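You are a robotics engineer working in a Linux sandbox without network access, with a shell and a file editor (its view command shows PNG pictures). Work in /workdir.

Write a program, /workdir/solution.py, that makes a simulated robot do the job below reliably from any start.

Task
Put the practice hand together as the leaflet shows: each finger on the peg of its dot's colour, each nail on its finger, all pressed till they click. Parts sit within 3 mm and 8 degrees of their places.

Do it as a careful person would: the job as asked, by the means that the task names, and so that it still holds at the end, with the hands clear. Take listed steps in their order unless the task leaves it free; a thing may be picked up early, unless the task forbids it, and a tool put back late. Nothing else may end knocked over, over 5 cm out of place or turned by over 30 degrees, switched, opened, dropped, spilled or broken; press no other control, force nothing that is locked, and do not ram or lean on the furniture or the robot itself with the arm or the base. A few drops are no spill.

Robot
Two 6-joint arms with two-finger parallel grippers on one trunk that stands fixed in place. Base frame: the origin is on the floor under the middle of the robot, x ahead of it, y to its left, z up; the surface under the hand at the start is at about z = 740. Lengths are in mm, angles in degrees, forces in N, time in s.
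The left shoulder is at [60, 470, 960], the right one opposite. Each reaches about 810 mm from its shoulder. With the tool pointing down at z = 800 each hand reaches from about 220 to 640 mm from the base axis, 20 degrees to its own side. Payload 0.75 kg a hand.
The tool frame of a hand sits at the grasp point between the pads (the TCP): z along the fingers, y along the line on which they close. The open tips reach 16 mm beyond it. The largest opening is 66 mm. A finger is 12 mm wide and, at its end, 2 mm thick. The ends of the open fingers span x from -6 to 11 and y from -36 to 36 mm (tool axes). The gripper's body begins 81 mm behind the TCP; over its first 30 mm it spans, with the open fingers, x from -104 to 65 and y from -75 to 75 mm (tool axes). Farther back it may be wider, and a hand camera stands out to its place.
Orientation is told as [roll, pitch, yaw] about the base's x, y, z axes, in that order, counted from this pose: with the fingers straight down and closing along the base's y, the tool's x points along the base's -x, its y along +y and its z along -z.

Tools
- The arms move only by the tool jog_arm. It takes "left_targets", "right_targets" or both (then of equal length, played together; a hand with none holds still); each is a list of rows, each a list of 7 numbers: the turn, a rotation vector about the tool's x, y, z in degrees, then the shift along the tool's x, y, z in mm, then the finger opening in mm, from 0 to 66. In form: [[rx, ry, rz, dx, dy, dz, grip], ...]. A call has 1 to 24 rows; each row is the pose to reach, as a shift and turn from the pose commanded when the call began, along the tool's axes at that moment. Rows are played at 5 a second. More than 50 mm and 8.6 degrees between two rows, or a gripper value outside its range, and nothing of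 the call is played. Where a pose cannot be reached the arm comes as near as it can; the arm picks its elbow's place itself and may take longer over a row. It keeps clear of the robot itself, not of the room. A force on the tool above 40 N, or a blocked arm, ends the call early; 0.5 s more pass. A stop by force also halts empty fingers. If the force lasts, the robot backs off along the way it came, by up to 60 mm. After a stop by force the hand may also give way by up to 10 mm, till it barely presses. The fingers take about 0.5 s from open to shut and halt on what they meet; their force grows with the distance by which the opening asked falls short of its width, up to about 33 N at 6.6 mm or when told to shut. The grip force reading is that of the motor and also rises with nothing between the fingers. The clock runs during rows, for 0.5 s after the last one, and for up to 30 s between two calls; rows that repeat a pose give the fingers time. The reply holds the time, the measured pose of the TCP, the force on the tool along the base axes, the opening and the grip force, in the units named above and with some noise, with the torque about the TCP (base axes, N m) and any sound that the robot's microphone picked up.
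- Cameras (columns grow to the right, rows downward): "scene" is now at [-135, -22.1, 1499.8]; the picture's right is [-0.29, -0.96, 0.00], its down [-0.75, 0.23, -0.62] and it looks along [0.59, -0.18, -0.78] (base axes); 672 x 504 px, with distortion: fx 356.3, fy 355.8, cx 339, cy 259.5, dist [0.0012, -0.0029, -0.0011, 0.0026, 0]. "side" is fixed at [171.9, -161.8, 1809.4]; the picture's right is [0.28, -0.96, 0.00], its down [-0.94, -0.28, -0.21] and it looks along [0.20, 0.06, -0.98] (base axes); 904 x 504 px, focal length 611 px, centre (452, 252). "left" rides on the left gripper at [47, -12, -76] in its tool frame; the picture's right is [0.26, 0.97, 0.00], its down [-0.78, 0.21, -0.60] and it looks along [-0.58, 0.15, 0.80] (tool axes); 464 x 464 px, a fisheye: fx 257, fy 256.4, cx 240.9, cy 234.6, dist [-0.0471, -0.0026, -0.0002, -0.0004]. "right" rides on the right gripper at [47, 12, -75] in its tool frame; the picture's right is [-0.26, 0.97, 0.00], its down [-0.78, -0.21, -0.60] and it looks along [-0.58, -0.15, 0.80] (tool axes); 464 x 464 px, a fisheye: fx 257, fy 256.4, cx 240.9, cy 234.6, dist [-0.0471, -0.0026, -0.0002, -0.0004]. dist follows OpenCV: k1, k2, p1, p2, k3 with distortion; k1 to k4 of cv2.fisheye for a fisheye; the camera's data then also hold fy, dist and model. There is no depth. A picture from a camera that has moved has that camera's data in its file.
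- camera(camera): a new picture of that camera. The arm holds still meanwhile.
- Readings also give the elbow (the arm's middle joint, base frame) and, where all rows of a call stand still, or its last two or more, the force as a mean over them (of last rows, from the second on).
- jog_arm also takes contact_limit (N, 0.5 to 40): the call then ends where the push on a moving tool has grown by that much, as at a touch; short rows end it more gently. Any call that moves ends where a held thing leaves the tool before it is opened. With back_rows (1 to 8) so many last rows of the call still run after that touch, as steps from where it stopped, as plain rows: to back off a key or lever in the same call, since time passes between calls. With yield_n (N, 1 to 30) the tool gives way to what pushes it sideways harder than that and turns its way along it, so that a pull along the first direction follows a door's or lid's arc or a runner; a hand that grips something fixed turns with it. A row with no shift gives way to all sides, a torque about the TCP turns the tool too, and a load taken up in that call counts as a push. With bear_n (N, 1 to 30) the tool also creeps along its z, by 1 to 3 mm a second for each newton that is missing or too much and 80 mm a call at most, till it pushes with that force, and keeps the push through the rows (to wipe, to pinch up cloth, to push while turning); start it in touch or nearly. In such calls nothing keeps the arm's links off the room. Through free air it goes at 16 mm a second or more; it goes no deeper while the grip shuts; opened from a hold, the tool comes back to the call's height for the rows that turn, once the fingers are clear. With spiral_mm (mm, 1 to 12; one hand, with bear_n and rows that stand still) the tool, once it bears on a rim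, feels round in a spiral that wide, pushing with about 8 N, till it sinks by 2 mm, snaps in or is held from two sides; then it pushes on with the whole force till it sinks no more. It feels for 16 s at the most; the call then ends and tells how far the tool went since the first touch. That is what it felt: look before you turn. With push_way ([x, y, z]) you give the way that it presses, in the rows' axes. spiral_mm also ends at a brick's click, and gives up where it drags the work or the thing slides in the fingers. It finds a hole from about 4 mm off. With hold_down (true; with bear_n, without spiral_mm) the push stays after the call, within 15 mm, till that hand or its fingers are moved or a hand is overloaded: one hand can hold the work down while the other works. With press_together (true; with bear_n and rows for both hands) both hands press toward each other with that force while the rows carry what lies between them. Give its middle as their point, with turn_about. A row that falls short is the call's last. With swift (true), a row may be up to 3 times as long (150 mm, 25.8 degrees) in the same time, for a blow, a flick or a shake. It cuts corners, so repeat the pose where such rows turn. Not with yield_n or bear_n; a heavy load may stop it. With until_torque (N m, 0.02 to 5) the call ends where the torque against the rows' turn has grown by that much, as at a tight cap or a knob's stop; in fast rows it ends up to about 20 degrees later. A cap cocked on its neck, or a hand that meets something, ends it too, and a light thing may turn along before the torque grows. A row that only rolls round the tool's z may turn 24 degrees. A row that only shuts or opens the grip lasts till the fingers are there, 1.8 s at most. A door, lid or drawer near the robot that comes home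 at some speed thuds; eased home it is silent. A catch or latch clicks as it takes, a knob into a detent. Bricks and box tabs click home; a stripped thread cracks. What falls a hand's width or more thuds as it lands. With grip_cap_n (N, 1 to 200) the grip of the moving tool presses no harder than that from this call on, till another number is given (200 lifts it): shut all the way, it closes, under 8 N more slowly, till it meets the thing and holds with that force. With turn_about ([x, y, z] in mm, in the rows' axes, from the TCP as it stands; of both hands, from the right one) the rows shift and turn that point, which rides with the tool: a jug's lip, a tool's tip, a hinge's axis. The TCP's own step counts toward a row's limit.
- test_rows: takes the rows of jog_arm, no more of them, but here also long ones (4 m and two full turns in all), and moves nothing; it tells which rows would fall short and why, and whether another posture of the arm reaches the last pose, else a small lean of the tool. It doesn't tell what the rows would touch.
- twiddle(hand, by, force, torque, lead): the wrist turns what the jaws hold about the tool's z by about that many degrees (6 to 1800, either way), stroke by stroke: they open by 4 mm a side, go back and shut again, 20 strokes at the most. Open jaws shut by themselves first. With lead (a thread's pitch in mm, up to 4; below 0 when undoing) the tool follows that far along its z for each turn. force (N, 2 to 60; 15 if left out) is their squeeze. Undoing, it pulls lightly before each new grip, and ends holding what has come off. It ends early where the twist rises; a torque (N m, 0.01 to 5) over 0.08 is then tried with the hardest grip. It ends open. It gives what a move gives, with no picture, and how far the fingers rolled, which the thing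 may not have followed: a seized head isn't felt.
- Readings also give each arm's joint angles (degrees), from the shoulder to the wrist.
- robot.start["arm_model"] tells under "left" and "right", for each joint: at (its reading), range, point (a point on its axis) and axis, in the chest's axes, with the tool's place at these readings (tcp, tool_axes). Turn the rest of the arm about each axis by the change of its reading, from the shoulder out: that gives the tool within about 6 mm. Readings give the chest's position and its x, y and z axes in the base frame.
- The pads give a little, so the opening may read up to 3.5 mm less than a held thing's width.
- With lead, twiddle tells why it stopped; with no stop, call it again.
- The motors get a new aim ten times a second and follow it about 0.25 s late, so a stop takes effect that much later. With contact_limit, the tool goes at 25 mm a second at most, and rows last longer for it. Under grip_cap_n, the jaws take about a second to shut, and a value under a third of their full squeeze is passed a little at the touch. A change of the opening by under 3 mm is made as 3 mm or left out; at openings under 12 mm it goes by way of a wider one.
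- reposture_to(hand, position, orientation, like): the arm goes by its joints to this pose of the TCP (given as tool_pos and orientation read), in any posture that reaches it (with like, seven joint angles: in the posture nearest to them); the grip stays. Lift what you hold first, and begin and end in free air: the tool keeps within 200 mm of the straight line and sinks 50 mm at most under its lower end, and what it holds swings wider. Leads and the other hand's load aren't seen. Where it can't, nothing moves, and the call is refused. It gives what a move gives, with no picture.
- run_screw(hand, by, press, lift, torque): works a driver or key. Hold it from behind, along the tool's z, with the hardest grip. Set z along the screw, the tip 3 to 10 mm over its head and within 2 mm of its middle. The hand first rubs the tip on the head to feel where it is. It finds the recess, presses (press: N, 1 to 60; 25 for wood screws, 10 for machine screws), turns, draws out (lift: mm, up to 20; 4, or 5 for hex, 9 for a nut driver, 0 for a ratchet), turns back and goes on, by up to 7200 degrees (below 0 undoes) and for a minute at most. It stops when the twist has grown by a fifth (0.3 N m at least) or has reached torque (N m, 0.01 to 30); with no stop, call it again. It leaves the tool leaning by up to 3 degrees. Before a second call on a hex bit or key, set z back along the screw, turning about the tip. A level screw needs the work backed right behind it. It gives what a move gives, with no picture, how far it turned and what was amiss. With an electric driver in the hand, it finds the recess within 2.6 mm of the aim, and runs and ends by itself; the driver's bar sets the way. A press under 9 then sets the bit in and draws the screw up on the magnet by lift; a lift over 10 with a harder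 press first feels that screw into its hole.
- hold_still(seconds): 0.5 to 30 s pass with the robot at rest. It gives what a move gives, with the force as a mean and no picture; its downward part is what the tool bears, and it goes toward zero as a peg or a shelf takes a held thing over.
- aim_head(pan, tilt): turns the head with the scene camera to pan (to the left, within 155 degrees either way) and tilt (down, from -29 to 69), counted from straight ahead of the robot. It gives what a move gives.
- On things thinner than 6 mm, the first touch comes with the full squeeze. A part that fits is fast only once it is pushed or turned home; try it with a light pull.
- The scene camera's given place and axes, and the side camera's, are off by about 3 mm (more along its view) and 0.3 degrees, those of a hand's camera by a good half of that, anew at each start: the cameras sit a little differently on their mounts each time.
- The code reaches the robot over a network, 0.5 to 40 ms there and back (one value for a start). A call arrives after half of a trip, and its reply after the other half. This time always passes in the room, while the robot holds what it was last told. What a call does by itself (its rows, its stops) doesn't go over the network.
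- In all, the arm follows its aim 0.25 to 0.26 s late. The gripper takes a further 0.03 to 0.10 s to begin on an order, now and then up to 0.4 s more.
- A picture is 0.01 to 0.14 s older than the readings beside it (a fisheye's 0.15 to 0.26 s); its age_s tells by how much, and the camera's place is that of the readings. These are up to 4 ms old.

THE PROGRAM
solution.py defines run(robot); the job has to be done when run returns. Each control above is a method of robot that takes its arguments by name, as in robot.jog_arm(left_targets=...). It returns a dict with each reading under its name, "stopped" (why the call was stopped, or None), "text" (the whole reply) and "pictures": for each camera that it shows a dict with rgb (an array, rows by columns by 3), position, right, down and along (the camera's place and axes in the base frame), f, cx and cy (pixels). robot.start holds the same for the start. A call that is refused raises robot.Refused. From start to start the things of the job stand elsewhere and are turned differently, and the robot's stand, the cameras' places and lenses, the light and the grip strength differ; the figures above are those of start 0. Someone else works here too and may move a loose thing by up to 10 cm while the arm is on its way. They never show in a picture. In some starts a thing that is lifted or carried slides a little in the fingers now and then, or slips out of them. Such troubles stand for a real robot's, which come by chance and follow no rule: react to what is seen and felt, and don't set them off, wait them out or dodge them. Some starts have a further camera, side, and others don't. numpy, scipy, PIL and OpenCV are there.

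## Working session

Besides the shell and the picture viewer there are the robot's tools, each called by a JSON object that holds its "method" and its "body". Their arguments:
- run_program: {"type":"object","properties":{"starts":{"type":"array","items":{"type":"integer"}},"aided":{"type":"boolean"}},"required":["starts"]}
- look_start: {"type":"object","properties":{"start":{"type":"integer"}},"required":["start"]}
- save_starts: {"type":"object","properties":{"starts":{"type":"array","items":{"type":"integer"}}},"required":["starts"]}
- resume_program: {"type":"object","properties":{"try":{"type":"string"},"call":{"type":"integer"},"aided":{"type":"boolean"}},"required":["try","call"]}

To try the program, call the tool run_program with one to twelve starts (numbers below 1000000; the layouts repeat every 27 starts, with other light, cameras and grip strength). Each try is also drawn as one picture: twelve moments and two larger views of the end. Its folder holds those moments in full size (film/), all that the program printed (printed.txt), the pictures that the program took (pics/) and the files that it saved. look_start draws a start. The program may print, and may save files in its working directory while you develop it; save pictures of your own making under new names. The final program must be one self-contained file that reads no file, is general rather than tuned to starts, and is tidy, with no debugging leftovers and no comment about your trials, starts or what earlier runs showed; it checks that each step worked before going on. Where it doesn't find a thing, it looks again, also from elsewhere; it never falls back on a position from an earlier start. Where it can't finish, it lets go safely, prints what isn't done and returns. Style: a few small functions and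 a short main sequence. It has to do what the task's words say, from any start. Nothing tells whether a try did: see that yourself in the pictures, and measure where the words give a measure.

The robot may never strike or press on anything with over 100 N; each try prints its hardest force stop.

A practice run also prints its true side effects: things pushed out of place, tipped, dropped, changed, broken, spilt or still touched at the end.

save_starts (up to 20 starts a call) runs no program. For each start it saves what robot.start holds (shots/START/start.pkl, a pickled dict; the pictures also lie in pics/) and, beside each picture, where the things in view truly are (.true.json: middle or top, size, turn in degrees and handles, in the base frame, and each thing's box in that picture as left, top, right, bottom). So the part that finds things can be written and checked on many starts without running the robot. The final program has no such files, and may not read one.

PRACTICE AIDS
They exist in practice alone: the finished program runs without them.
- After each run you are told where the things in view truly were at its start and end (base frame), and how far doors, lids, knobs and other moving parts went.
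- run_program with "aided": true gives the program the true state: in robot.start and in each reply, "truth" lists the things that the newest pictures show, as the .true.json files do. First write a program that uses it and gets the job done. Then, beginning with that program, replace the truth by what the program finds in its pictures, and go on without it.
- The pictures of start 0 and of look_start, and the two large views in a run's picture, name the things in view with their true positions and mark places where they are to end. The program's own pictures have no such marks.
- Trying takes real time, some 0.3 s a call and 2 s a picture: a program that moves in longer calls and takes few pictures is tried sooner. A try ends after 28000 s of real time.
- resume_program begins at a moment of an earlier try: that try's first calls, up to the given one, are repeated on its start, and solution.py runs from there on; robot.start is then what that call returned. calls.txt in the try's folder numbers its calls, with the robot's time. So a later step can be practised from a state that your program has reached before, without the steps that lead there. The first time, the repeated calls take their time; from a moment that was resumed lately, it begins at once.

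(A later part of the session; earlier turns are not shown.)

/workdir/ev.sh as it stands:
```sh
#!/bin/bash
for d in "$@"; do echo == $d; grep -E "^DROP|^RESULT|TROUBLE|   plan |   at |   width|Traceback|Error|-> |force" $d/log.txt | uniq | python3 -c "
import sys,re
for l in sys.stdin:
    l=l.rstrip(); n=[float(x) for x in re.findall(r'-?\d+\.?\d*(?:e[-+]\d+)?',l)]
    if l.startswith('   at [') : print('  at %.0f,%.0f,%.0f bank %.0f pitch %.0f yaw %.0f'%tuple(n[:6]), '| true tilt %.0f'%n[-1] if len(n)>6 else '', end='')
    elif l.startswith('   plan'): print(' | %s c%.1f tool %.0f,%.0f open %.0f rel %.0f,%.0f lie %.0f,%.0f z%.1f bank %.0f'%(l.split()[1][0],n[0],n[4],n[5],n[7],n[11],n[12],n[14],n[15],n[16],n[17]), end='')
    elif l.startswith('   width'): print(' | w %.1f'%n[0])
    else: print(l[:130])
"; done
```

```bash
cd /workdir; for s in 2080 2089; do ./ev.sh runs/064_start$s | grep -vE "^   -> " | awk '!s[$0]++ || /DROP/' | cut -c1-170 | awk '/DROP white/{p=1} p' | head -75; done
```

```text
DROP white height 26 [ 1.6  -1.32]
TROUBLE it slipped out of the jaws call 614
   at None [([186.0, -198.0, 745.0], -91.0, 180)]
TROUBLE it is not to be seen call 712
TROUBLE it is not to be seen call 771
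TROUBLE the base is not where it was call 810
TROUBLE the base is not where it was call 816
TROUBLE the base is not where it was call 818
TROUBLE the base is not where it was call 832
TROUBLE the base is not where it was call 834
  at 465,-309,752 bank 63 pitch 2 yaw 88 | true tilt 180TROUBLE no hand can bring it to a better place call 834
TROUBLE the base is not where it was call 920
TROUBLE the base is not where it was call 930
TROUBLE it is not to be seen call 954
TROUBLE the base is not where it was call 1011
TROUBLE the base is not where it was call 1025
TROUBLE it is not to be seen call 1041
TROUBLE the base is not where it was call 1082
TROUBLE it is not to be seen call 1182
TROUBLE the base is not where it was call 1205
TROUBLE it is not to be seen call 1258
TROUBLE it slipped out of the jaws call 1272
  at 411,-380,748 bank 90 pitch 0 yaw 55 | true tilt 90 | r c11.4 tool 8,0 open 27 rel -37,-0 lie 298,-486 z750.5 bank 45TROUBLE the jaws do not get round it call 1291
  at 412,-379,748 bank 90 pitch 0 yaw 58 | true tilt 90 | r c10.5 tool 0,0 open 27 rel -45,0 lie 318,-566 z751.6 bank 45TROUBLE the jaws do not get round it call 1321
  at 411,-381,748 bank 90 pitch 0 yaw 56 | true tilt 90 | r c10.8 tool 0,0 open 27 rel -45,0 lie 336,-584 z751.6 bank 45       1341 ['move', 'move'] [415.5, -385.4, 769.1
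TROUBLE the right arm met something call 1342
  at 411,-381,748 bank 90 pitch 0 yaw 55 | true tilt 90 | r c7.5 tool 16,15 open 32 rel 16,-30 lie 318,-526 z747.6 bank 45 | w 26.3
  at 316,-528,746 bank 50 pitch -1 yaw -120 | true tilt 44 | r c2.4 tool 8,0 open 37 rel 21,-50 lie 315,-583 z750.0 bank 0 | w 26.7
TROUBLE the base is not where it was call 1407
  at 316,-589,746 bank -44 pitch -6 yaw -144 | true tilt 44 | r c1.5 tool 0,0 open 37 rel -6,-44 lie 280,-634 z747.2 bank 0 | w 26.8
TROUBLE the base is not where it was call 1429
  at 278,-636,747 bank 0 pitch -22 yaw 96 | true tilt 22 | w 14.8
 | w 17.8
TROUBLE it slipped out of the jaws call 1496
  at 364,-543,744 bank 180 pitch 0 yaw 18 | true tilt 180 | r c3.3 tool -0,30 open 37 rel 0,-60 lie 406,-702 z751.8 bank -90 | w 26.8
TROUBLE it slipped out of the jaws call 1524
  at 351,-546,744 bank 180 pitch 0 yaw 144 | true tilt 180 | r c3.9 tool -0,30 open 37 rel 0,-60 lie 334,-722 z751.8 bank 90 | w 26.8
TROUBLE the base is not where it was call 1559
  at 334,-721,749 bank 90 pitch 0 yaw 180 | true tilt 90 | r c1.7 tool -0,15 open 37 rel 0,-30 lie 406,-718 z746.6 bank 45 | w 26.8
TROUBLE the base is not where it was call 1580
  at 406,-718,746 bank 39 pitch -6 yaw -0 | true tilt 36 | r c1.4 tool 0,0 open 37 rel -6,39 lie 357,-705 z746.9 bank 0 | w 26.9
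TROUBLE the base is not where it was call 1602
  at 358,-703,747 bank 0 pitch -22 yaw -121 | true tilt 22 | w 17.8
 | w 12.8
DROP teal height 29 [-3.86 -2.51]
TROUBLE it slipped out of the jaws call 1667
  at 268,-332,758 bank -180 pitch 0 yaw -165 | true tilt 180 | r c4.0 tool -0,45 open 37 rel 0,-55 lie 294,-158 z760.0 bank -80 | w 26.8
  at 293,-156,760 bank -51 pitch -6 yaw -177 | true tilt 48 | r c1.5 tool 0,0 open 37 rel -8,-50 lie 300,-74 z747.5 bank 0 | w 26.8
  at 297,-78,747 bank -0 pitch -22 yaw 94 | true tilt 22 | w 12.8
 | w 14.3
TROUBLE it slipped out of the jaws call 1803
  at 222,-271,744 bank 180 pitch 0 yaw 100 | true tilt 180TROUBLE no hand can bring it to a better place call 1816
  at 221,-271,744 bank 180 pitch 0 yaw 100 | true tilt 180TROUBLE no hand can bring it to a better place call 1828
  at 222,-271,744 bank 180 pitch 0 yaw 100 | true tilt 180TROUBLE no hand can bring it to a better place call 1839
  at 222,-271,744 bank 180 pitch 0 yaw 99 | true tilt 180TROUBLE no hand can bring it to a better place call 1849
  at 222,-271,744 bank -180 pitch 0 yaw 100 | true tilt 180TROUBLE no hand can bring it to a better place call 1860
  at 222,-270,744 bank 180 pitch 0 yaw 100 | true tilt 180TROUBLE no hand can bring it to a better place call 1869
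  at 222,-271,744 bank 180 pitch 0 yaw 100 | true tilt 180TROUBLE no hand can bring it to a better place call 1882
TROUBLE the base is not where it was call 1911
TROUBLE it is not to be seen call 1954
  at 466,-343,748 bank -58 pitch -9 yaw -95 | true tilt 180TROUBLE no hand can bring it to a better place call 1965
TROUBLE the base is not where it was call 2016
TROUBLE the base is not where it was call 2064
TROUBLE it is not to be seen call 2094
TROUBLE the base is not where it was call 2109
TROUBLE it is not to be seen call 2166
TROUBLE the base is not where it was call 2191
TROUBLE the base is not where it was call 2195
TROUBLE the base is not where it was call 2227
TROUBLE the base is not where it was call 2265
TROUBLE the base is not where it was call 2269
TROUBLE it is not to be seen call 2269
TROUBLE the base is not where it was call 2292
TROUBLE the base is not where it was call 2302
  at 458,-313,762 bank 58 pitch -9 yaw 95 | true tilt 180 | r c7.9 tool 16,-15 open 32 rel 10,42 lie 460,-74 z747.5 bank 0TROUBLE it is not where it was call 2334
DROP white height 19 [-2.47 -0.09]
TROUBLE it slipped out of the jaws call 424
  at 279,-337,746 bank -44 pitch -6 yaw -112 | true tilt 44 | r c1.7 tool 0,0 open 37 rel -6,-44 lie 377,-475 z747.2 bank 0 | w 26.9
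  at 376,-478,747 bank 0 pitch -22 yaw 125 | true tilt 22 | w 14.8
DROP pink height 13 [-0.21  3.52]
TROUBLE it slipped out of the jaws call 527
  at 340,-250,771 bank 2 pitch -63 yaw -17 | true tilt 62 | r c0.4 tool 0,0 open 27 rel 3,-54 lie 300,-134 z746.8 bank 0 | w 14.8
  at 300,-138,747 bank -0 pitch -22 yaw 91 | true tilt 22 | w 14.8
 | w 17.9
DROP red height 12 [0.21 1.86]
TROUBLE it slipped out of the jaws call 615
  at 424,-194,772 bank -30 pitch -64 yaw -48 | true tilt 65 | r c1.5 tool 0,-30 open 27 rel 32,20 lie 425,-137 z749.8 bank 0TROUBLE the jaws missed it call 634
TROUBLE it is not to be seen call 656
TROUBLE the base is not where it was call 667
  at 420,-657,744 bank 180 pitch 0 yaw 57 | true tilt 180 | r c3.6 tool 0,30 open 37 rel 0,-60 lie 481,-114 z751.8 bank 90 | w 26.9
  at 481,-115,749 bank 90 pitch 0 yaw 58 | true tilt 90 | r c1.5 tool 0,0 open 37 rel -0,-45 lie 382,-74 z746.6 bank 45 | w 26.9
  at 383,-75,746 bank 39 pitch -6 yaw 57 | true tilt 36 | r c1.0 tool 0,0 open 37 rel -6,39 lie 385,-77 z748.3 bank 0 | w 26.9
TROUBLE the base is not where it was call 729
  at 383,-80,747 bank 0 pitch -22 yaw 30 | true tilt 22 | w 17.9
 | w 12.9
DROP teal height 37 [ 1.85 -1.68]
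TROUBLE it slipped out of the jaws call 789
  at 269,-362,744 bank 180 pitch 0 yaw 146 | true tilt 180 | r c0.4 tool 0,0 open 27 rel 0,0 lie 297,-455 z744.5 bank -180       810 ['open', 'take_hold'] [274.3, -365.0,
TROUBLE the jaws met something call 811
TROUBLE it is not to be seen call 834
TROUBLE the base is not where it was call 846
  at 238,-725,744 bank 180 pitch 0 yaw -175 | true tilt 180 | r c1.9 tool 0,-15 open 27 rel 0,-15 lie 297,-745 z744.9 bank 180 | w 12.9
TROUBLE the base is not where it was call 868
  at 299,-746,744 bank -180 pitch 0 yaw -121 | true tilt 180 | r c3.8 tool 0,30 open 37 rel 0,-60 lie 306,-722 z751.8 bank -90 | w 26.9
TROUBLE the base is not where it was call 892
  at 306,-722,747 bank -90 pitch 0 yaw -0 | true tilt 90 | r c2.3 tool 0,-15 open 37 rel 0,30 lie 282,-634 z745.6 bank -45 | w 26.9
TROUBLE the base is not where it was call 913
  at 283,-634,746 bank -51 pitch -6 yaw 92 | true tilt 48 | r c3.2 tool 8,-15 open 37 rel 14,35 lie 280,-634 z748.8 bank 0 | w 26.6
TROUBLE the base is not where it was call 937
  at 280,-636,747 bank 0 pitch -22 yaw 93 | true tilt 22 | w 12.9
 | w 14.3
DROP purple height 11 [2.04 0.17]
TROUBLE it slipped out of the jaws call 1019
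  at 286,-348,744 bank -180 pitch 0 yaw 102 | true tilt 180TROUBLE no hand can bring it to a better place call 1032
  at 286,-348,744 bank 180 pitch 0 yaw 102 | true tilt 180TROUBLE no hand can bring it to a better place call 1043
  at 285,-349,744 bank 180 pitch 0 yaw 102 | true tilt 180 | r c2.6 tool 0,0 open 37 rel 0,0 lie 297,-455 z744.2 bank -180       1065 ['move', 'move'] [285.4, -351.8, 760
TROUBLE the right arm met something call 1066
  at 286,-348,744 bank 180 pitch 0 yaw 102 | true tilt 180TROUBLE no hand can bring it to a better place call 1077
  at 287,-348,744 bank 180 pitch 0 yaw 102 | true tilt 180TROUBLE no hand can bring it to a better place call 1088
  at 286,-348,744 bank 180 pitch 0 yaw 102 | true tilt 180TROUBLE no hand can bring it to a better place call 1099
  at 286,-348,744 bank 180 pitch 0 yaw 102 | true tilt 180TROUBLE no hand can bring it to a better place call 1110
  at 286,-348,744 bank 180 pitch 0 yaw 101 | true tilt 180TROUBLE no hand can bring it to a better place call 1117
  at 286,-348,744 bank 180 pitch 0 yaw 102 | true tilt 180TROUBLE no hand can bring it to a better place call 1128
  at 286,-348,744 bank 180 pitch 0 yaw 101 | true tilt 180TROUBLE no hand can bring it to a better place call 1139
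  at 287,-348,744 bank 180 pitch 0 yaw 102 | true tilt 180TROUBLE no hand can bring it to a better place call 1150
  at 286,-348,744 bank 180 pitch 0 yaw 102 | true tilt 180TROUBLE no hand can bring it to a better place call 1161
  at 286,-348,744 bank 180 pitch 0 yaw 101 | true tilt 180TROUBLE no hand can bring it to a better place call 1174
  at 287,-348,744 bank 180 pitch 0 yaw 102 | true tilt 180TROUBLE no hand can bring it to a better place call 1185
  at 286,-348,744 bank 180 pitch 0 yaw 102 | true tilt 180TROUBLE no hand can bring it to a better place call 1196
```

```bash
cd /workdir && for s in 2081 2083 2085 2086; do ./ev.sh runs/064_start$s | grep -vE "^   -> False|TROUBLE it slipped" | sed -E 's/   -> True.*/   OK/' | cut -c1-170 | awk '/DROP thumb/{p=1} p' ; done
```

```text
DROP thumb height 18 [ 3.3  -3.45]
  at 504,-97,771 bank 1 pitch -16 yaw -58 | true tilt 17 | r c0.1 tool 0,0 open 30 rel -0,16 lie 340,-12 z740.0 bank 0 | w 20.4
  at 338,-12,740 bank 0 pitch 0 yaw -90 | true tilt 0 | w 20.4
   OK
  at 287,281,740 bank 0 pitch 0 yaw -163 | true tilt 0 | l c0.0 tool 0,0 open 30 rel 0,0 lie 319,7 z740.0 bank 0 | w 16.4
  at 317,4,739 bank 0 pitch 0 yaw -60 | true tilt 0 | w 17.3
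DROP index height 29 [-2.26  1.23]
  at 454,-120,757 bank 0 pitch 0 yaw -16 | true tilt 6 | w 17.3
   OK
  at 324,166,738 bank 0 pitch 0 yaw 95 | true tilt 0 | l c0.0 tool 0,0 open 30 rel 0,0 lie 296,20 z740.0 bank 0 | w 15.7
  at 293,18,740 bank 0 pitch 0 yaw 180 | true tilt 0 | w 17.3
DROP middle height 11 [0.57 0.28]
   OK
   OK
   OK
  at 539,68,739 bank 0 pitch 0 yaw -34 | true tilt 0 | l c0.6 tool -0,-15 open 30 rel 0,-15 lie 304,-0 z740.0 bank 0 | w 15.3
  at 302,-3,739 bank 0 pitch 0 yaw -151 | true tilt 0 | w 16.8
DROP ring height 28 [ 1.69 -5.77]
  at 454,-179,757 bank 29 pitch -1 yaw 8 | true tilt 29 | r c0.2 tool 0,0 open 30 rel 0,-1 lie 320,-216 z740.0 bank 0 | w 17.2
  at 324,-215,740 bank 0 pitch 0 yaw -61 | true tilt 0 | w 16.8
   OK
  at 429,120,739 bank 0 pitch 0 yaw 50 | true tilt 0 | l c0.0 tool 0,0 open 30 rel 0,0 lie 357,29 z740.0 bank 0 | w 15.3
  at 353,26,740 bank 0 pitch 0 yaw 59 | true tilt 0 | w 15.3
DROP little height 19 [-4.   -0.69]
  at 455,-194,760 bank 0 pitch 0 yaw 30 | true tilt 7 | w 15.3
   OK
 | w 14.8
DROP white height 29 [-1.89 -2.07]
  at 334,-157,748 bank 90 pitch 0 yaw -61 | true tilt 44 | r c1.5 tool 0,0 open 37 rel -0,-45 lie 306,-118 z745.7 bank 45 | w 26.9
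  at 295,-118,748 bank 90 pitch 0 yaw 179 | true tilt 90 | r c3.4 tool 0,45 open 37 rel 13,-44 lie 545,-337 z749.0 bank 0 | w 26.8
  at 545,-337,747 bank 0 pitch -22 yaw 32 | true tilt 22 | w 14.8
   OK
 | w 14.8
DROP pink height 28 [1.74 5.31]
  at 360,-38,758 bank 180 pitch 0 yaw 138 | true tilt 180 | l c3.5 tool 0,45 open 37 rel 0,-45 lie 306,-81 z748.1 bank 90 | w 26.8
  at 296,-99,744 bank 180 pitch 0 yaw -30 | true tilt 180 | r c3.4 tool -0,30 open 37 rel 0,-60 lie 274,-158 z751.8 bank -90 | w 26.8
  at 274,-158,748 bank -90 pitch 0 yaw -179 | true tilt 90 | r c1.1 tool 0,0 open 37 rel 0,-45 lie 278,-94 z746.6 bank -45 | w 26.8
  at 281,-92,742 bank -46 pitch -4 yaw 124 | true tilt 44 | r c10.6 tool 0,0 open 27 rel -45,6 lie 275,-117 z751.7 bank 0 | w 10.6
  at 273,-126,746 bank -44 pitch -6 yaw 167 | true tilt 44 | r c2.0 tool 0,-15 open 37 rel 5,29 lie 274,-120 z746.8 bank 0 | w 26.8
  at 278,-122,747 bank 0 pitch -22 yaw -177 | true tilt 22 | w 14.8
   OK
 | w 17.8
DROP red height 24 [ 4.32 -0.29]
  at 491,-27,763 bank -90 pitch 0 yaw 27 | true tilt 90 | l c4.4 tool 8,45 open 37 rel -5,-44 lie 297,-15 z747.3 bank -0 | w 26.5
  at 296,-17,747 bank 0 pitch -22 yaw 128 | true tilt 22 | w 17.8
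   OK
 | w 12.8
DROP teal height 24 [-2.35 -3.12]
  at 370,-234,758 bank 180 pitch 0 yaw -178 | true tilt 180 | r c3.2 tool 0,30 open 37 rel 0,-60 lie 425,-316 z751.8 bank -90 | w 26.8
  at 412,-310,744 bank 180 pitch 0 yaw 61 | true tilt 180 | r c3.2 tool 0,30 open 37 rel 0,-60 lie 445,-336 z751.8 bank -90 | w 26.8
  at 445,-336,747 bank -90 pitch 0 yaw 60 | true tilt 90 | r c1.5 tool 0,0 open 37 rel 0,-45 lie 526,-418 z745.6 bank -45 | w 26.8
  at 528,-418,745 bank -51 pitch 2 yaw 30 | true tilt 48 | r c1.4 tool 0,0 open 37 rel -16,-50 lie 525,-417 z749.0 bank 0 | w 26.8
  at 523,-417,747 bank -0 pitch -22 yaw 29 | true tilt 22 | w 12.7
   OK
 | w 14.3
DROP purple height 38 [-5.25 -4.98]
  at 325,-203,744 bank -180 pitch 0 yaw -176 | true tilt 180 | r c0.4 tool 0,0 open 27 rel -0,0 lie 274,-200 z744.5 bank 180 | w 14.3
  at 275,-200,744 bank 180 pitch 0 yaw 180 | true tilt 180 | r c3.4 tool -0,30 open 37 rel -0,-60 lie 439,-326 z751.8 bank 90 | w 26.8
  at 439,-327,748 bank 90 pitch 0 yaw -121 | true tilt 90 | r c1.5 tool 0,0 open 37 rel 0,-45 lie 506,-382 z745.6 bank 45 | w 26.8
  at 506,-382,746 bank 49 pitch 2 yaw -29 | true tilt 45 | r c1.7 tool 0,0 open 37 rel 15,-48 lie 505,-383 z749.0 bank 0 | w 26.9
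  at 509,-378,746 bank -45 pitch 5 yaw -13 | true tilt 45 | r c2.0 tool 0,-15 open 37 rel 14,30 lie 546,-380 z748.9 bank 0 | w 26.8
  at 550,-386,746 bank 46 pitch 1 yaw -13 | true tilt 45 | r c2.1 tool -8,0 open 37 rel 6,-45 lie 546,-380 z747.8 bank 0 | w 26.9
TROUBLE it does not come to lie well call 1252
  at 548,-386,746 bank 47 pitch -6 yaw -11 | true tilt 45 | r c1.5 tool 0,0 open 37 rel 7,-46 lie 546,-380 z747.3 bank -0 | w 26.8
  at 542,-380,747 bank 0 pitch -22 yaw -4 | true tilt 22 | w 14.3
   OK
DROP thumb height 39 [ 8.79 -4.13]
  at 470,-140,755 bank 0 pitch 0 yaw -43 | true tilt 18 | r c0.6 tool 0,0 open 30 rel 0,0 lie 360,-52 z740.0 bank 0 | w 18.4
  at 360,-52,740 bank 0 pitch 0 yaw -90 | true tilt 0 | w 20.2
   OK
  at 517,293,738 bank 0 pitch 0 yaw 12 | true tilt 0 | l c0.0 tool 0,0 open 30 rel 0,0 lie 359,-13 z740.0 bank 0 | w 17.3
  at 356,-15,740 bank 0 pitch 0 yaw -59 | true tilt 0TROUBLE it is not where it was call 176
  at 361,41,739 bank 0 pitch 0 yaw -61 | true tilt 0 | l c0.0 tool 0,0 open 30 rel 0,0 lie 319,-13 z740.0 bank 0 | w 16.6
  at 317,-17,740 bank 0 pitch 0 yaw -59 | true tilt 0 | w 17.3
DROP index height 33 [-2.33  3.81]
  at 402,-163,759 bank -27 pitch 1 yaw -12 | true tilt 23 | r c0.4 tool 0,0 open 30 rel -0,1 lie 358,-40 z740.0 bank 0 | w 19.4
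  at 361,-40,740 bank 0 pitch 0 yaw 3 | true tilt 0 | w 17.3
   OK
  at 253,-140,739 bank 0 pitch 0 yaw -67 | true tilt 0 | r c2.5 tool -8,15 open 30 rel 0,15 lie 304,-40 z740.0 bank -0 | w 17.3
  at 305,-41,740 bank 0 pitch 0 yaw 1 | true tilt 0 | w 17.3
DROP middle height 14 [3.43 0.03]
   OK
   OK
   OK
  at 391,76,740 bank 0 pitch 0 yaw -144 | true tilt 0 | l c0.0 tool 0,0 open 30 rel 0,0 lie 344,-20 z740.0 bank 0 | w 15.5
  at 341,-22,740 bank 0 pitch 0 yaw -151 | true tilt 0 | w 16.9
DROP ring height 24 [-4.76 -0.09]
  at 394,-222,759 bank 0 pitch 0 yaw 14 | true tilt 6 | w 16.9
   OK
  at 410,-40,740 bank 0 pitch 0 yaw -144 | true tilt 0 | r c0.5 tool 0,0 open 30 rel 0,0 lie 387,-40 z740.0 bank 0 | w 15.1
  at 387,-41,740 bank 0 pitch 0 yaw -179 | true tilt 0 | w 15.1
DROP little height 12 [-0.71  2.79]
   OK
   OK
   OK
 | w 14.8
DROP white height 27 [-2.77  3.49]
  at 256,-218,746 bank -43 pitch -0 yaw 74 | true tilt 44 | r c3.1 tool 8,-15 open 37 rel -8,-57 lie 445,-517 z747.8 bank 0 | w 27.0
TROUBLE the base is not where it was call 560
  at 442,-519,747 bank 0 pitch -22 yaw 29 | true tilt 22 | w 14.8
   OK
 | w 14.8
DROP pink height 29 [-3.76 -7.1 ]
  at 304,-170,758 bank 180 pitch 0 yaw -124 | true tilt 180 | r c0.7 tool 0,0 open 27 rel 0,0 lie 254,-140 z744.2 bank 180 | w 14.8
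  at 255,-140,744 bank 180 pitch 0 yaw 180 | true tilt 180 | r c0.3 tool 0,0 open 27 rel 0,0 lie 254,-80 z744.5 bank 180 | w 14.8
  at 254,-81,744 bank -180 pitch 0 yaw -180 | true tilt 180 | r c0.6 tool 0,0 open 27 rel 0,0 lie 280,-34 z744.5 bank 180 | w 14.8
  at 280,-35,744 bank 180 pitch 0 yaw 90 | true tilt 180 | r c3.3 tool 0,30 open 37 rel -0,-60 lie 384,-115 z765.8 bank 90 | w 26.6
  at 389,-129,758 bank 180 pitch 0 yaw 29 | true tilt 180 | r c3.5 tool 0,45 open 37 rel -0,-55 lie 486,-539 z748.2 bank -80 | w 26.6
TROUBLE the base is not where it was call 755
  at 486,-544,746 bank -44 pitch -6 yaw 32 | true tilt 41 | r c1.5 tool 0,0 open 37 rel -6,-44 lie 485,-537 z747.2 bank 0 | w 27.0
TROUBLE it does not come to lie well call 772
  at 481,-536,747 bank -0 pitch -22 yaw 31 | true tilt 22 | w 14.8
   OK
 | w 17.6
DROP red height 27 [-3.3  -5.21]
  at 405,-75,758 bank 180 pitch 0 yaw 112 | true tilt 180 | r c0.5 tool 0,0 open 27 rel 0,0 lie 345,-17 z744.5 bank 180 | w 17.6
  at 345,-17,744 bank 180 pitch 0 yaw 30 | true tilt 180 | r c3.2 tool 0,30 open 37 rel -0,-60 lie 384,-115 z765.8 bank 90 | w 26.6
  at 384,-117,763 bank 90 pitch 0 yaw 29 | true tilt 90 | r c1.1 tool 0,0 open 37 rel 0,-45 lie 382,-34 z746.6 bank 45 | w 26.6
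  at 381,-35,746 bank 39 pitch -6 yaw 60 | true tilt 36 | r c1.4 tool 0,0 open 37 rel 6,-39 lie 383,-35 z746.9 bank 0 | w 27.0
  at 383,-36,747 bank 0 pitch -22 yaw 61 | true tilt 22 | w 17.6
   OK
 | w 13.0
DROP teal height 34 [-9.41  3.8 ]
  at 311,-272,758 bank 180 pitch 0 yaw 147 | true tilt 180 | r c5.6 tool 0,30 open 32 rel -0,-60 lie 354,-742 z751.8 bank 90 | w 26.6
TROUBLE the base is not where it was call 1055
  at 352,-740,747 bank 93 pitch -5 yaw 179 | true tilt 90 | r c1.5 tool 0,0 open 37 rel -5,-48 lie 342,-726 z746.4 bank 45 | w 26.6
TROUBLE the base is not where it was call 1076
  at 341,-724,746 bank 53 pitch 3 yaw -95 | true tilt 48 | r c1.4 tool 0,0 open 37 rel 17,-52 lie 334,-740 z749.2 bank 0 | w 26.6
TROUBLE the base is not where it was call 1100
  at 334,-739,747 bank 0 pitch -22 yaw -178 | true tilt 22 | w 13.0
   OK
 | w 14.4
DROP purple height 41 [-11.28   3.67]
  at 216,-274,746 bank 47 pitch -6 yaw -14 | true tilt 45 | r c11.7 tool 0,30 open 27 rel -48,16 lie 360,-386 z752.5 bank 0 | w 10.8
  at 355,-389,746 bank 46 pitch 1 yaw -106 | true tilt 45 | r c1.4 tool 0,0 open 37 rel 14,-46 lie 357,-445 z748.9 bank 0 | w 26.6
  at 356,-445,747 bank 0 pitch -22 yaw -120 | true tilt 22 | w 14.4
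   OK
DROP thumb height 11 [-0.24 -1.14]
   OK
   OK
   OK
  at 455,-99,741 bank 0 pitch 0 yaw -0 | true tilt 0TROUBLE it is not where it was call 117
  at 439,-47,740 bank 0 pitch 0 yaw 2 | true tilt 0 | w 17.5
DROP index height 28 [0.6  2.08]
  at 459,-263,763 bank -90 pitch 0 yaw -12 | true tilt 90 | r c0.3 tool 0,0 open 30 rel 48,0 lie 364,-110 z749.5 bank -42 | w 16.0
  at 365,-112,740 bank 0 pitch 0 yaw 60 | true tilt 0 | w 17.5
   OK
  at 632,-96,740 bank 0 pitch 0 yaw 33 | true tilt 0 | r c1.2 tool -0,-30 open 30 rel -0,-30 lie 524,-140 z740.0 bank 0 | w 15.6
  at 526,-142,740 bank 0 pitch 0 yaw -1 | true tilt 0 | w 17.5
DROP middle height 35 [ 6.88 -3.67]
  at 446,-309,774 bank 144 pitch -4 yaw -7 | true tilt 38 | r c2.3 tool 16,0 open 30 rel -48,-1 lie 324,-294 z749.5 bank 42 | w 17.1
  at 322,-306,741 bank 0 pitch 0 yaw -2 | true tilt 0 | w 17.5
   OK
  at 514,-23,740 bank 0 pitch 0 yaw 97 | true tilt 0 | r c1.2 tool 0,-30 open 30 rel 0,-30 lie 480,-79 z740.0 bank 0 | w 15.2
  at 482,-78,740 bank 0 pitch 0 yaw 91 | true tilt 0 | w 16.7
DROP ring height 40 [0.79 3.05]
  at 446,-325,762 bank -17 pitch -2 yaw 23 | true tilt 17 | r c0.3 tool 0,0 open 30 rel 0,2 lie 320,-304 z740.0 bank 0 | w 16.3
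  at 324,-308,740 bank 0 pitch 0 yaw 58 | true tilt 0 | w 16.7
   OK
  at 264,-79,740 bank 0 pitch 0 yaw 95 | true tilt 0 | r c0.6 tool -0,-15 open 30 rel 0,-15 lie 280,-87 z740.0 bank 0 | w 15.2
  at 280,-87,740 bank 0 pitch 0 yaw 90 | true tilt 0 | w 15.2
DROP little height 21 [1.82 1.92]
   OK
   OK
   OK
 | w 14.8
DROP white height 11 [-1.23 -1.49]
  at 364,-301,771 bank 20 pitch -61 yaw -21 | true tilt 63 | r c0.5 tool 0,0 open 27 rel 30,-47 lie 300,-346 z749.5 bank 0 | w 14.1
  at 304,-341,746 bank -44 pitch -6 yaw -83 | true tilt 44 | r c1.5 tool 0,0 open 37 rel -6,-44 lie 300,-154 z747.2 bank -0 | w 27.0
  at 298,-156,747 bank 0 pitch -22 yaw 93 | true tilt 22 | w 14.8
   OK
 | w 14.8
DROP pink height 32 [0.31 5.93]
  at 346,-238,758 bank 180 pitch 0 yaw 166 | true tilt 180 | r c3.8 tool 0,45 open 37 rel 0,-55 lie 306,-198 z748.2 bank 80 | w 27.0
  at 348,-258,760 bank -44 pitch -6 yaw 109 | true tilt 46 | r c2.5 tool 8,0 open 37 rel 2,-44 lie 320,-154 z746.8 bank -0 | w 26.6
  at 321,-157,747 bank 0 pitch -22 yaw 96 | true tilt 22 | w 14.8
   OK
 | w 17.9
DROP red height 31 [5.29 2.84]
  at 437,-76,744 bank 180 pitch 0 yaw 99 | true tilt 180 | r c3.3 tool 0,30 open 37 rel 0,-60 lie 345,-56 z751.8 bank -90 | w 27.0
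   at None [([340.0, -56.0, 749.0], 61.0, 90)]
  at 346,-57,749 bank -90 pitch 0 yaw 61 | true tilt 90 | r c1.3 tool 0,0 open 37 rel 0,-45 lie 282,-114 z746.6 bank -45 | w 27.0
  at 288,-115,746 bank 39 pitch -6 yaw 68 | true tilt 36 | r c1.4 tool 0,0 open 37 rel 6,-39 lie 363,-75 z746.9 bank 0 | w 27.0
  at 362,-78,747 bank 0 pitch -22 yaw 64 | true tilt 22 | w 17.9
   OK
 | w 12.9
DROP teal height 23 [2.73 2.33]
  at 367,-412,758 bank -180 pitch 0 yaw -129 | true tilt 180 | r c3.8 tool 0,45 open 37 rel -0,-55 lie 446,-519 z746.9 bank -80 | w 27.0
  at 450,-522,745 bank -51 pitch 4 yaw 31 | true tilt 48 | r c1.4 tool 0,0 open 37 rel -18,-50 lie 437,-495 z749.4 bank 0 | w 27.0
  at 441,-495,746 bank 58 pitch -1 yaw 98 | true tilt 48 | r c2.2 tool 0,15 open 37 rel 12,-42 lie 457,-545 z748.5 bank 0 | w 27.0
  at 460,-549,746 bank -51 pitch -6 yaw -114 | true tilt 48 | r c1.5 tool 0,0 open 37 rel -8,-50 lie 465,-537 z747.5 bank 0 | w 27.0
  at 464,-540,747 bank -0 pitch -22 yaw 38 | true tilt 22 | w 12.9
   OK
 | w 14.4
DROP purple height 25 [-3.99  0.63]
  at 296,-358,744 bank 180 pitch 0 yaw -161 | true tilt 180 | r c3.4 tool 0,30 open 37 rel -0,-60 lie 466,-499 z751.8 bank -90 | w 27.0
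  at 467,-499,748 bank -94 pitch 7 yaw 29 | true tilt 90 | r c1.7 tool 0,0 open 37 rel -7,-49 lie 438,-554 z746.8 bank -45 | w 27.0
  at 439,-553,746 bank -47 pitch -6 yaw 119 | true tilt 45 | r c1.4 tool 0,0 open 37 rel -7,-46 lie 437,-555 z747.3 bank 0 | w 27.0
  at 434,-554,747 bank 0 pitch -22 yaw 126 | true tilt 22 | w 14.4
   OK
DROP thumb height 37 [2.8  4.72]
  at 508,-137,759 bank -24 pitch 2 yaw -51 | true tilt 22 | r c0.1 tool 0,0 open 30 rel -0,2 lie 356,-47 z740.0 bank 0 | w 20.4
  at 356,-45,740 bank 0 pitch 0 yaw -60 | true tilt 0 | w 20.4
   OK
  at 283,223,740 bank 0 pitch 0 yaw 111 | true tilt 0 | l c0.0 tool 0,0 open 30 rel 0,0 lie 281,53 z740.0 bank 0 | w 15.9
  at 282,58,740 bank 0 pitch 0 yaw 120 | true tilt 0 | w 17.4
DROP index height 42 [-1.71  5.85]
  at 448,-157,755 bank 0 pitch 0 yaw -10 | true tilt 0 | w 17.4
   OK
  at 415,30,739 bank 0 pitch 0 yaw 78 | true tilt 0 | r c0.0 tool 0,0 open 30 rel 0,0 lie 342,2 z740.0 bank 0 | w 15.6
  at 342,2,740 bank 0 pitch 0 yaw 150 | true tilt 0 | w 17.4
DROP middle height 17 [-5.2   3.99]
   at None [([399.0, -190.0, 767.0], -90.0, 23)]
  at 435,-202,785 bank -129 pitch -14 yaw -7 | true tilt 23 | r c0.0 tool 0,0 open 30 rel -48,-1 lie 321,-123 z749.5 bank -42 | w 17.4
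  at 318,-110,740 bank 0 pitch 0 yaw 30 | true tilt 0 | w 17.4
   OK
  at 524,175,740 bank 0 pitch 0 yaw 151 | true tilt 0 | l c0.5 tool 0,0 open 30 rel 0,0 lie 339,0 z740.0 bank 0TROUBLE it is not where it was call 349
  at 600,158,740 bank 0 pitch 0 yaw 151 | true tilt 0 | l c1.3 tool 0,-30 open 30 rel -0,-30 lie 379,-40 z740.0 bank 0 | w 15.3
  at 380,-35,740 bank 0 pitch 0 yaw -179 | true tilt 0 | w 16.8
DROP ring height 26 [-4.3   2.52]
   at None [([404.0, -224.0, 767.0], -92.0, 18)]
  at 440,-220,760 bank -17 pitch -4 yaw 12 | true tilt 18 | r c0.8 tool 0,0 open 30 rel 0,4 lie 320,-184 z740.0 bank 0 | w 15.0
  at 321,-185,740 bank 0 pitch 0 yaw 60 | true tilt 0 | w 16.8
   OK
  at 475,237,739 bank 0 pitch 0 yaw -91 | true tilt 0 | l c0.0 tool 0,0 open 30 rel 0,0 lie 340,-13 z740.0 bank 0 | w 15.3
  at 341,-9,740 bank 0 pitch 0 yaw -90 | true tilt 0 | w 15.3
DROP little height 29 [ 5.71 -0.15]
  at 459,-256,762 bank 90 pitch 0 yaw 27 | true tilt 90 | r c1.2 tool 0,15 open 30 rel -49,10 lie 402,-406 z748.1 bank 42 | w 15.9
  at 402,-404,740 bank 0 pitch 0 yaw -60 | true tilt 0 | w 15.3
   OK
 | w 14.7
DROP white height 35 [4.77 1.19]
   at None [([279.0, -280.0, 745.0], 167.0, 180)]
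  at 277,-274,744 bank 180 pitch 0 yaw 81 | true tilt 180 | r c5.7 tool 0,30 open 32 rel -0,-60 lie 416,-605 z751.8 bank 90 | w 26.7
TROUBLE the base is not where it was call 661
  at 408,-591,744 bank -180 pitch 0 yaw -155 | true tilt 180 | r c3.4 tool -0,30 open 37 rel 0,-60 lie 446,-579 z751.8 bank -90 | w 26.7
TROUBLE the base is not where it was call 683
  at 446,-579,748 bank -90 pitch 0 yaw 30 | true tilt 90 | r c1.1 tool 0,0 open 37 rel 0,-45 lie 446,-638 z746.6 bank -45 | w 26.7
TROUBLE the base is not where it was call 708
  at 445,-636,746 bank -44 pitch -6 yaw 30 | true tilt 44 | r c1.4 tool 0,0 open 37 rel -6,-44 lie 563,-705 z747.2 bank 0 | w 26.7
TROUBLE the base is not where it was call 727
  at 565,-703,747 bank -0 pitch -22 yaw -54 | true tilt 22 | w 14.7
   OK
 | w 14.7
DROP pink height 28 [-0.74  0.63]
  at 344,-144,758 bank 180 pitch 0 yaw 178 | true tilt 180 | r c3.5 tool 0,45 open 37 rel -0,-55 lie 306,-178 z748.2 bank 80 | w 26.7
  at 305,-173,746 bank 44 pitch -6 yaw 0 | true tilt 41 | r c1.6 tool 0,0 open 37 rel 6,-44 lie 303,-145 z747.2 bank 0 | w 27.0
  at 301,-143,747 bank 0 pitch -22 yaw -59 | true tilt 22 | w 14.7
   OK
 | w 17.7
DROP red height 19 [-3.25 -2.93]
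  at 458,-47,747 bank 36 pitch -12 yaw -157 | true tilt 36 | r c2.0 tool -0,-15 open 37 rel -0,-51 lie 460,-34 z746.8 bank 0 | w 26.7
  at 460,-35,747 bank -27 pitch -17 yaw 95 | true tilt 31 | r c2.1 tool -8,0 open 37 rel -1,-26 lie 465,-37 z746.8 bank 0 | w 26.7
  at 463,-38,747 bank 0 pitch -22 yaw 31 | true tilt 22 | w 17.7
   OK
 | w 12.9
DROP teal height 35 [-2.43  0.28]
  at 398,-337,744 bank 180 pitch 0 yaw 176 | true tilt 180 | r c1.3 tool 0,0 open 37 rel 0,0 lie 377,-425 z744.9 bank 180 | w 26.7
  at 377,-426,744 bank 180 pitch 0 yaw -120 | true tilt 180 | r c3.1 tool 0,30 open 37 rel 0,-60 lie 406,-702 z752.7 bank -90 | w 26.7
TROUBLE the base is not where it was call 1094
  at 407,-702,747 bank -90 pitch 0 yaw -0 | true tilt 90 | r c1.1 tool 0,0 open 37 rel 0,-45 lie 362,-734 z746.6 bank -45 | w 26.7
TROUBLE the base is not where it was call 1116
  at 361,-735,746 bank -51 pitch -6 yaw 92 | true tilt 48 | r c1.5 tool -0,0 open 37 rel -8,-50 lie 360,-734 z747.5 bank 0 | w 26.7
TROUBLE the base is not where it was call 1136
  at 359,-737,747 bank 0 pitch -22 yaw 98 | true tilt 22 | w 12.9
   OK
 | w 14.4
DROP purple height 11 [-1.72 -1.16]
  at 366,-240,772 bank 1 pitch -66 yaw 6 | true tilt 62 | r c0.4 tool 0,0 open 27 rel 2,-57 lie 300,-174 z746.8 bank 0 | w 14.4
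  at 300,-180,747 bank -0 pitch -22 yaw 89 | true tilt 22 | w 14.4
   OK
```

```bash
cd /workdir && ls && cat build.sh && wc -l a_geo.py b_see.py c_arm.py d_find.py e_bench.py f_look.py g_take.py h_job.py && mkdir -p old/v12 && cp a_geo.py b_see.py c_arm.py d_find.py e_bench.py f_look.py g_take.py h_job.py old/v12/
```

```text
a_geo.py
b_see.py
ba.py
ba_base.pkl
ba_base2.pkl
ba_base2_par.pkl
ba_fin.pkl
ba_fin_par.pkl
ba_hand.pkl
ba_jaw.pkl
ba_jaw2.pkl
ba_nail.pkl
ba_nail_par.pkl
build.sh
c_arm.py
cam.py
d_find.py
dev.py
e_bench.py
ed.py
ev.sh
f_look.py
fit.py
g_take.py
h_job.py
kin.py
lg.sh
lib0.py
model.py
o0.txt
o1.txt
off.py
old
ov.py
pics
pics.py
proto.py
runs
sheet.py
shots
shots.py
sl.py
solution.py
st.py
start0
surveys.pkl
t1.py
t10.py
t2.py
t3.py
t4.py
t5.py
t6.py
t7.py
t8.py
t9.py
v1.py
v10.py
v11.py
v12.py
v13.py
v14.py
v15.py
v16.py
v17.py
v18.py
v19.py
v2.py
v20.py
v21.py
v22.py
v23.py
v24.py
v25.py
v26.py
v27.py
v28.py
v29.py
v3.py
v30.py
v31.py
v32.py
v4.py
v40.py
v41.py
v42.py
v43.py
v44.py
v45.py
v46.py
v5.py
v6.py
v7.py
v8.py
v9.py
view
vis.py
x1.py
x10.py
x11.py
x12.py
x13.py
x14.py
x2.py
x3.py
x4.py
x5.py
x6.py
x7.py
x8.py
x9.py
y1.py
y2.py
y3.py
y4.py
z1.py
z10.py
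z11.py
z2.py
z3.py
z4.py
z5.py
z6.py
z7.py
z8.py
z9.py
zoom.py
#!/bin/bash
cat a_geo.py b_see.py c_arm.py d_find.py e_bench.py f_look.py g_take.py h_job.py "$@" > solution.py
python3 -c "import solution"
  294 a_geo.py
  192 b_see.py
  244 c_arm.py
  101 d_find.py
  162 e_bench.py
  174 f_look.py
  189 g_take.py
  203 h_job.py
 1559 total
```

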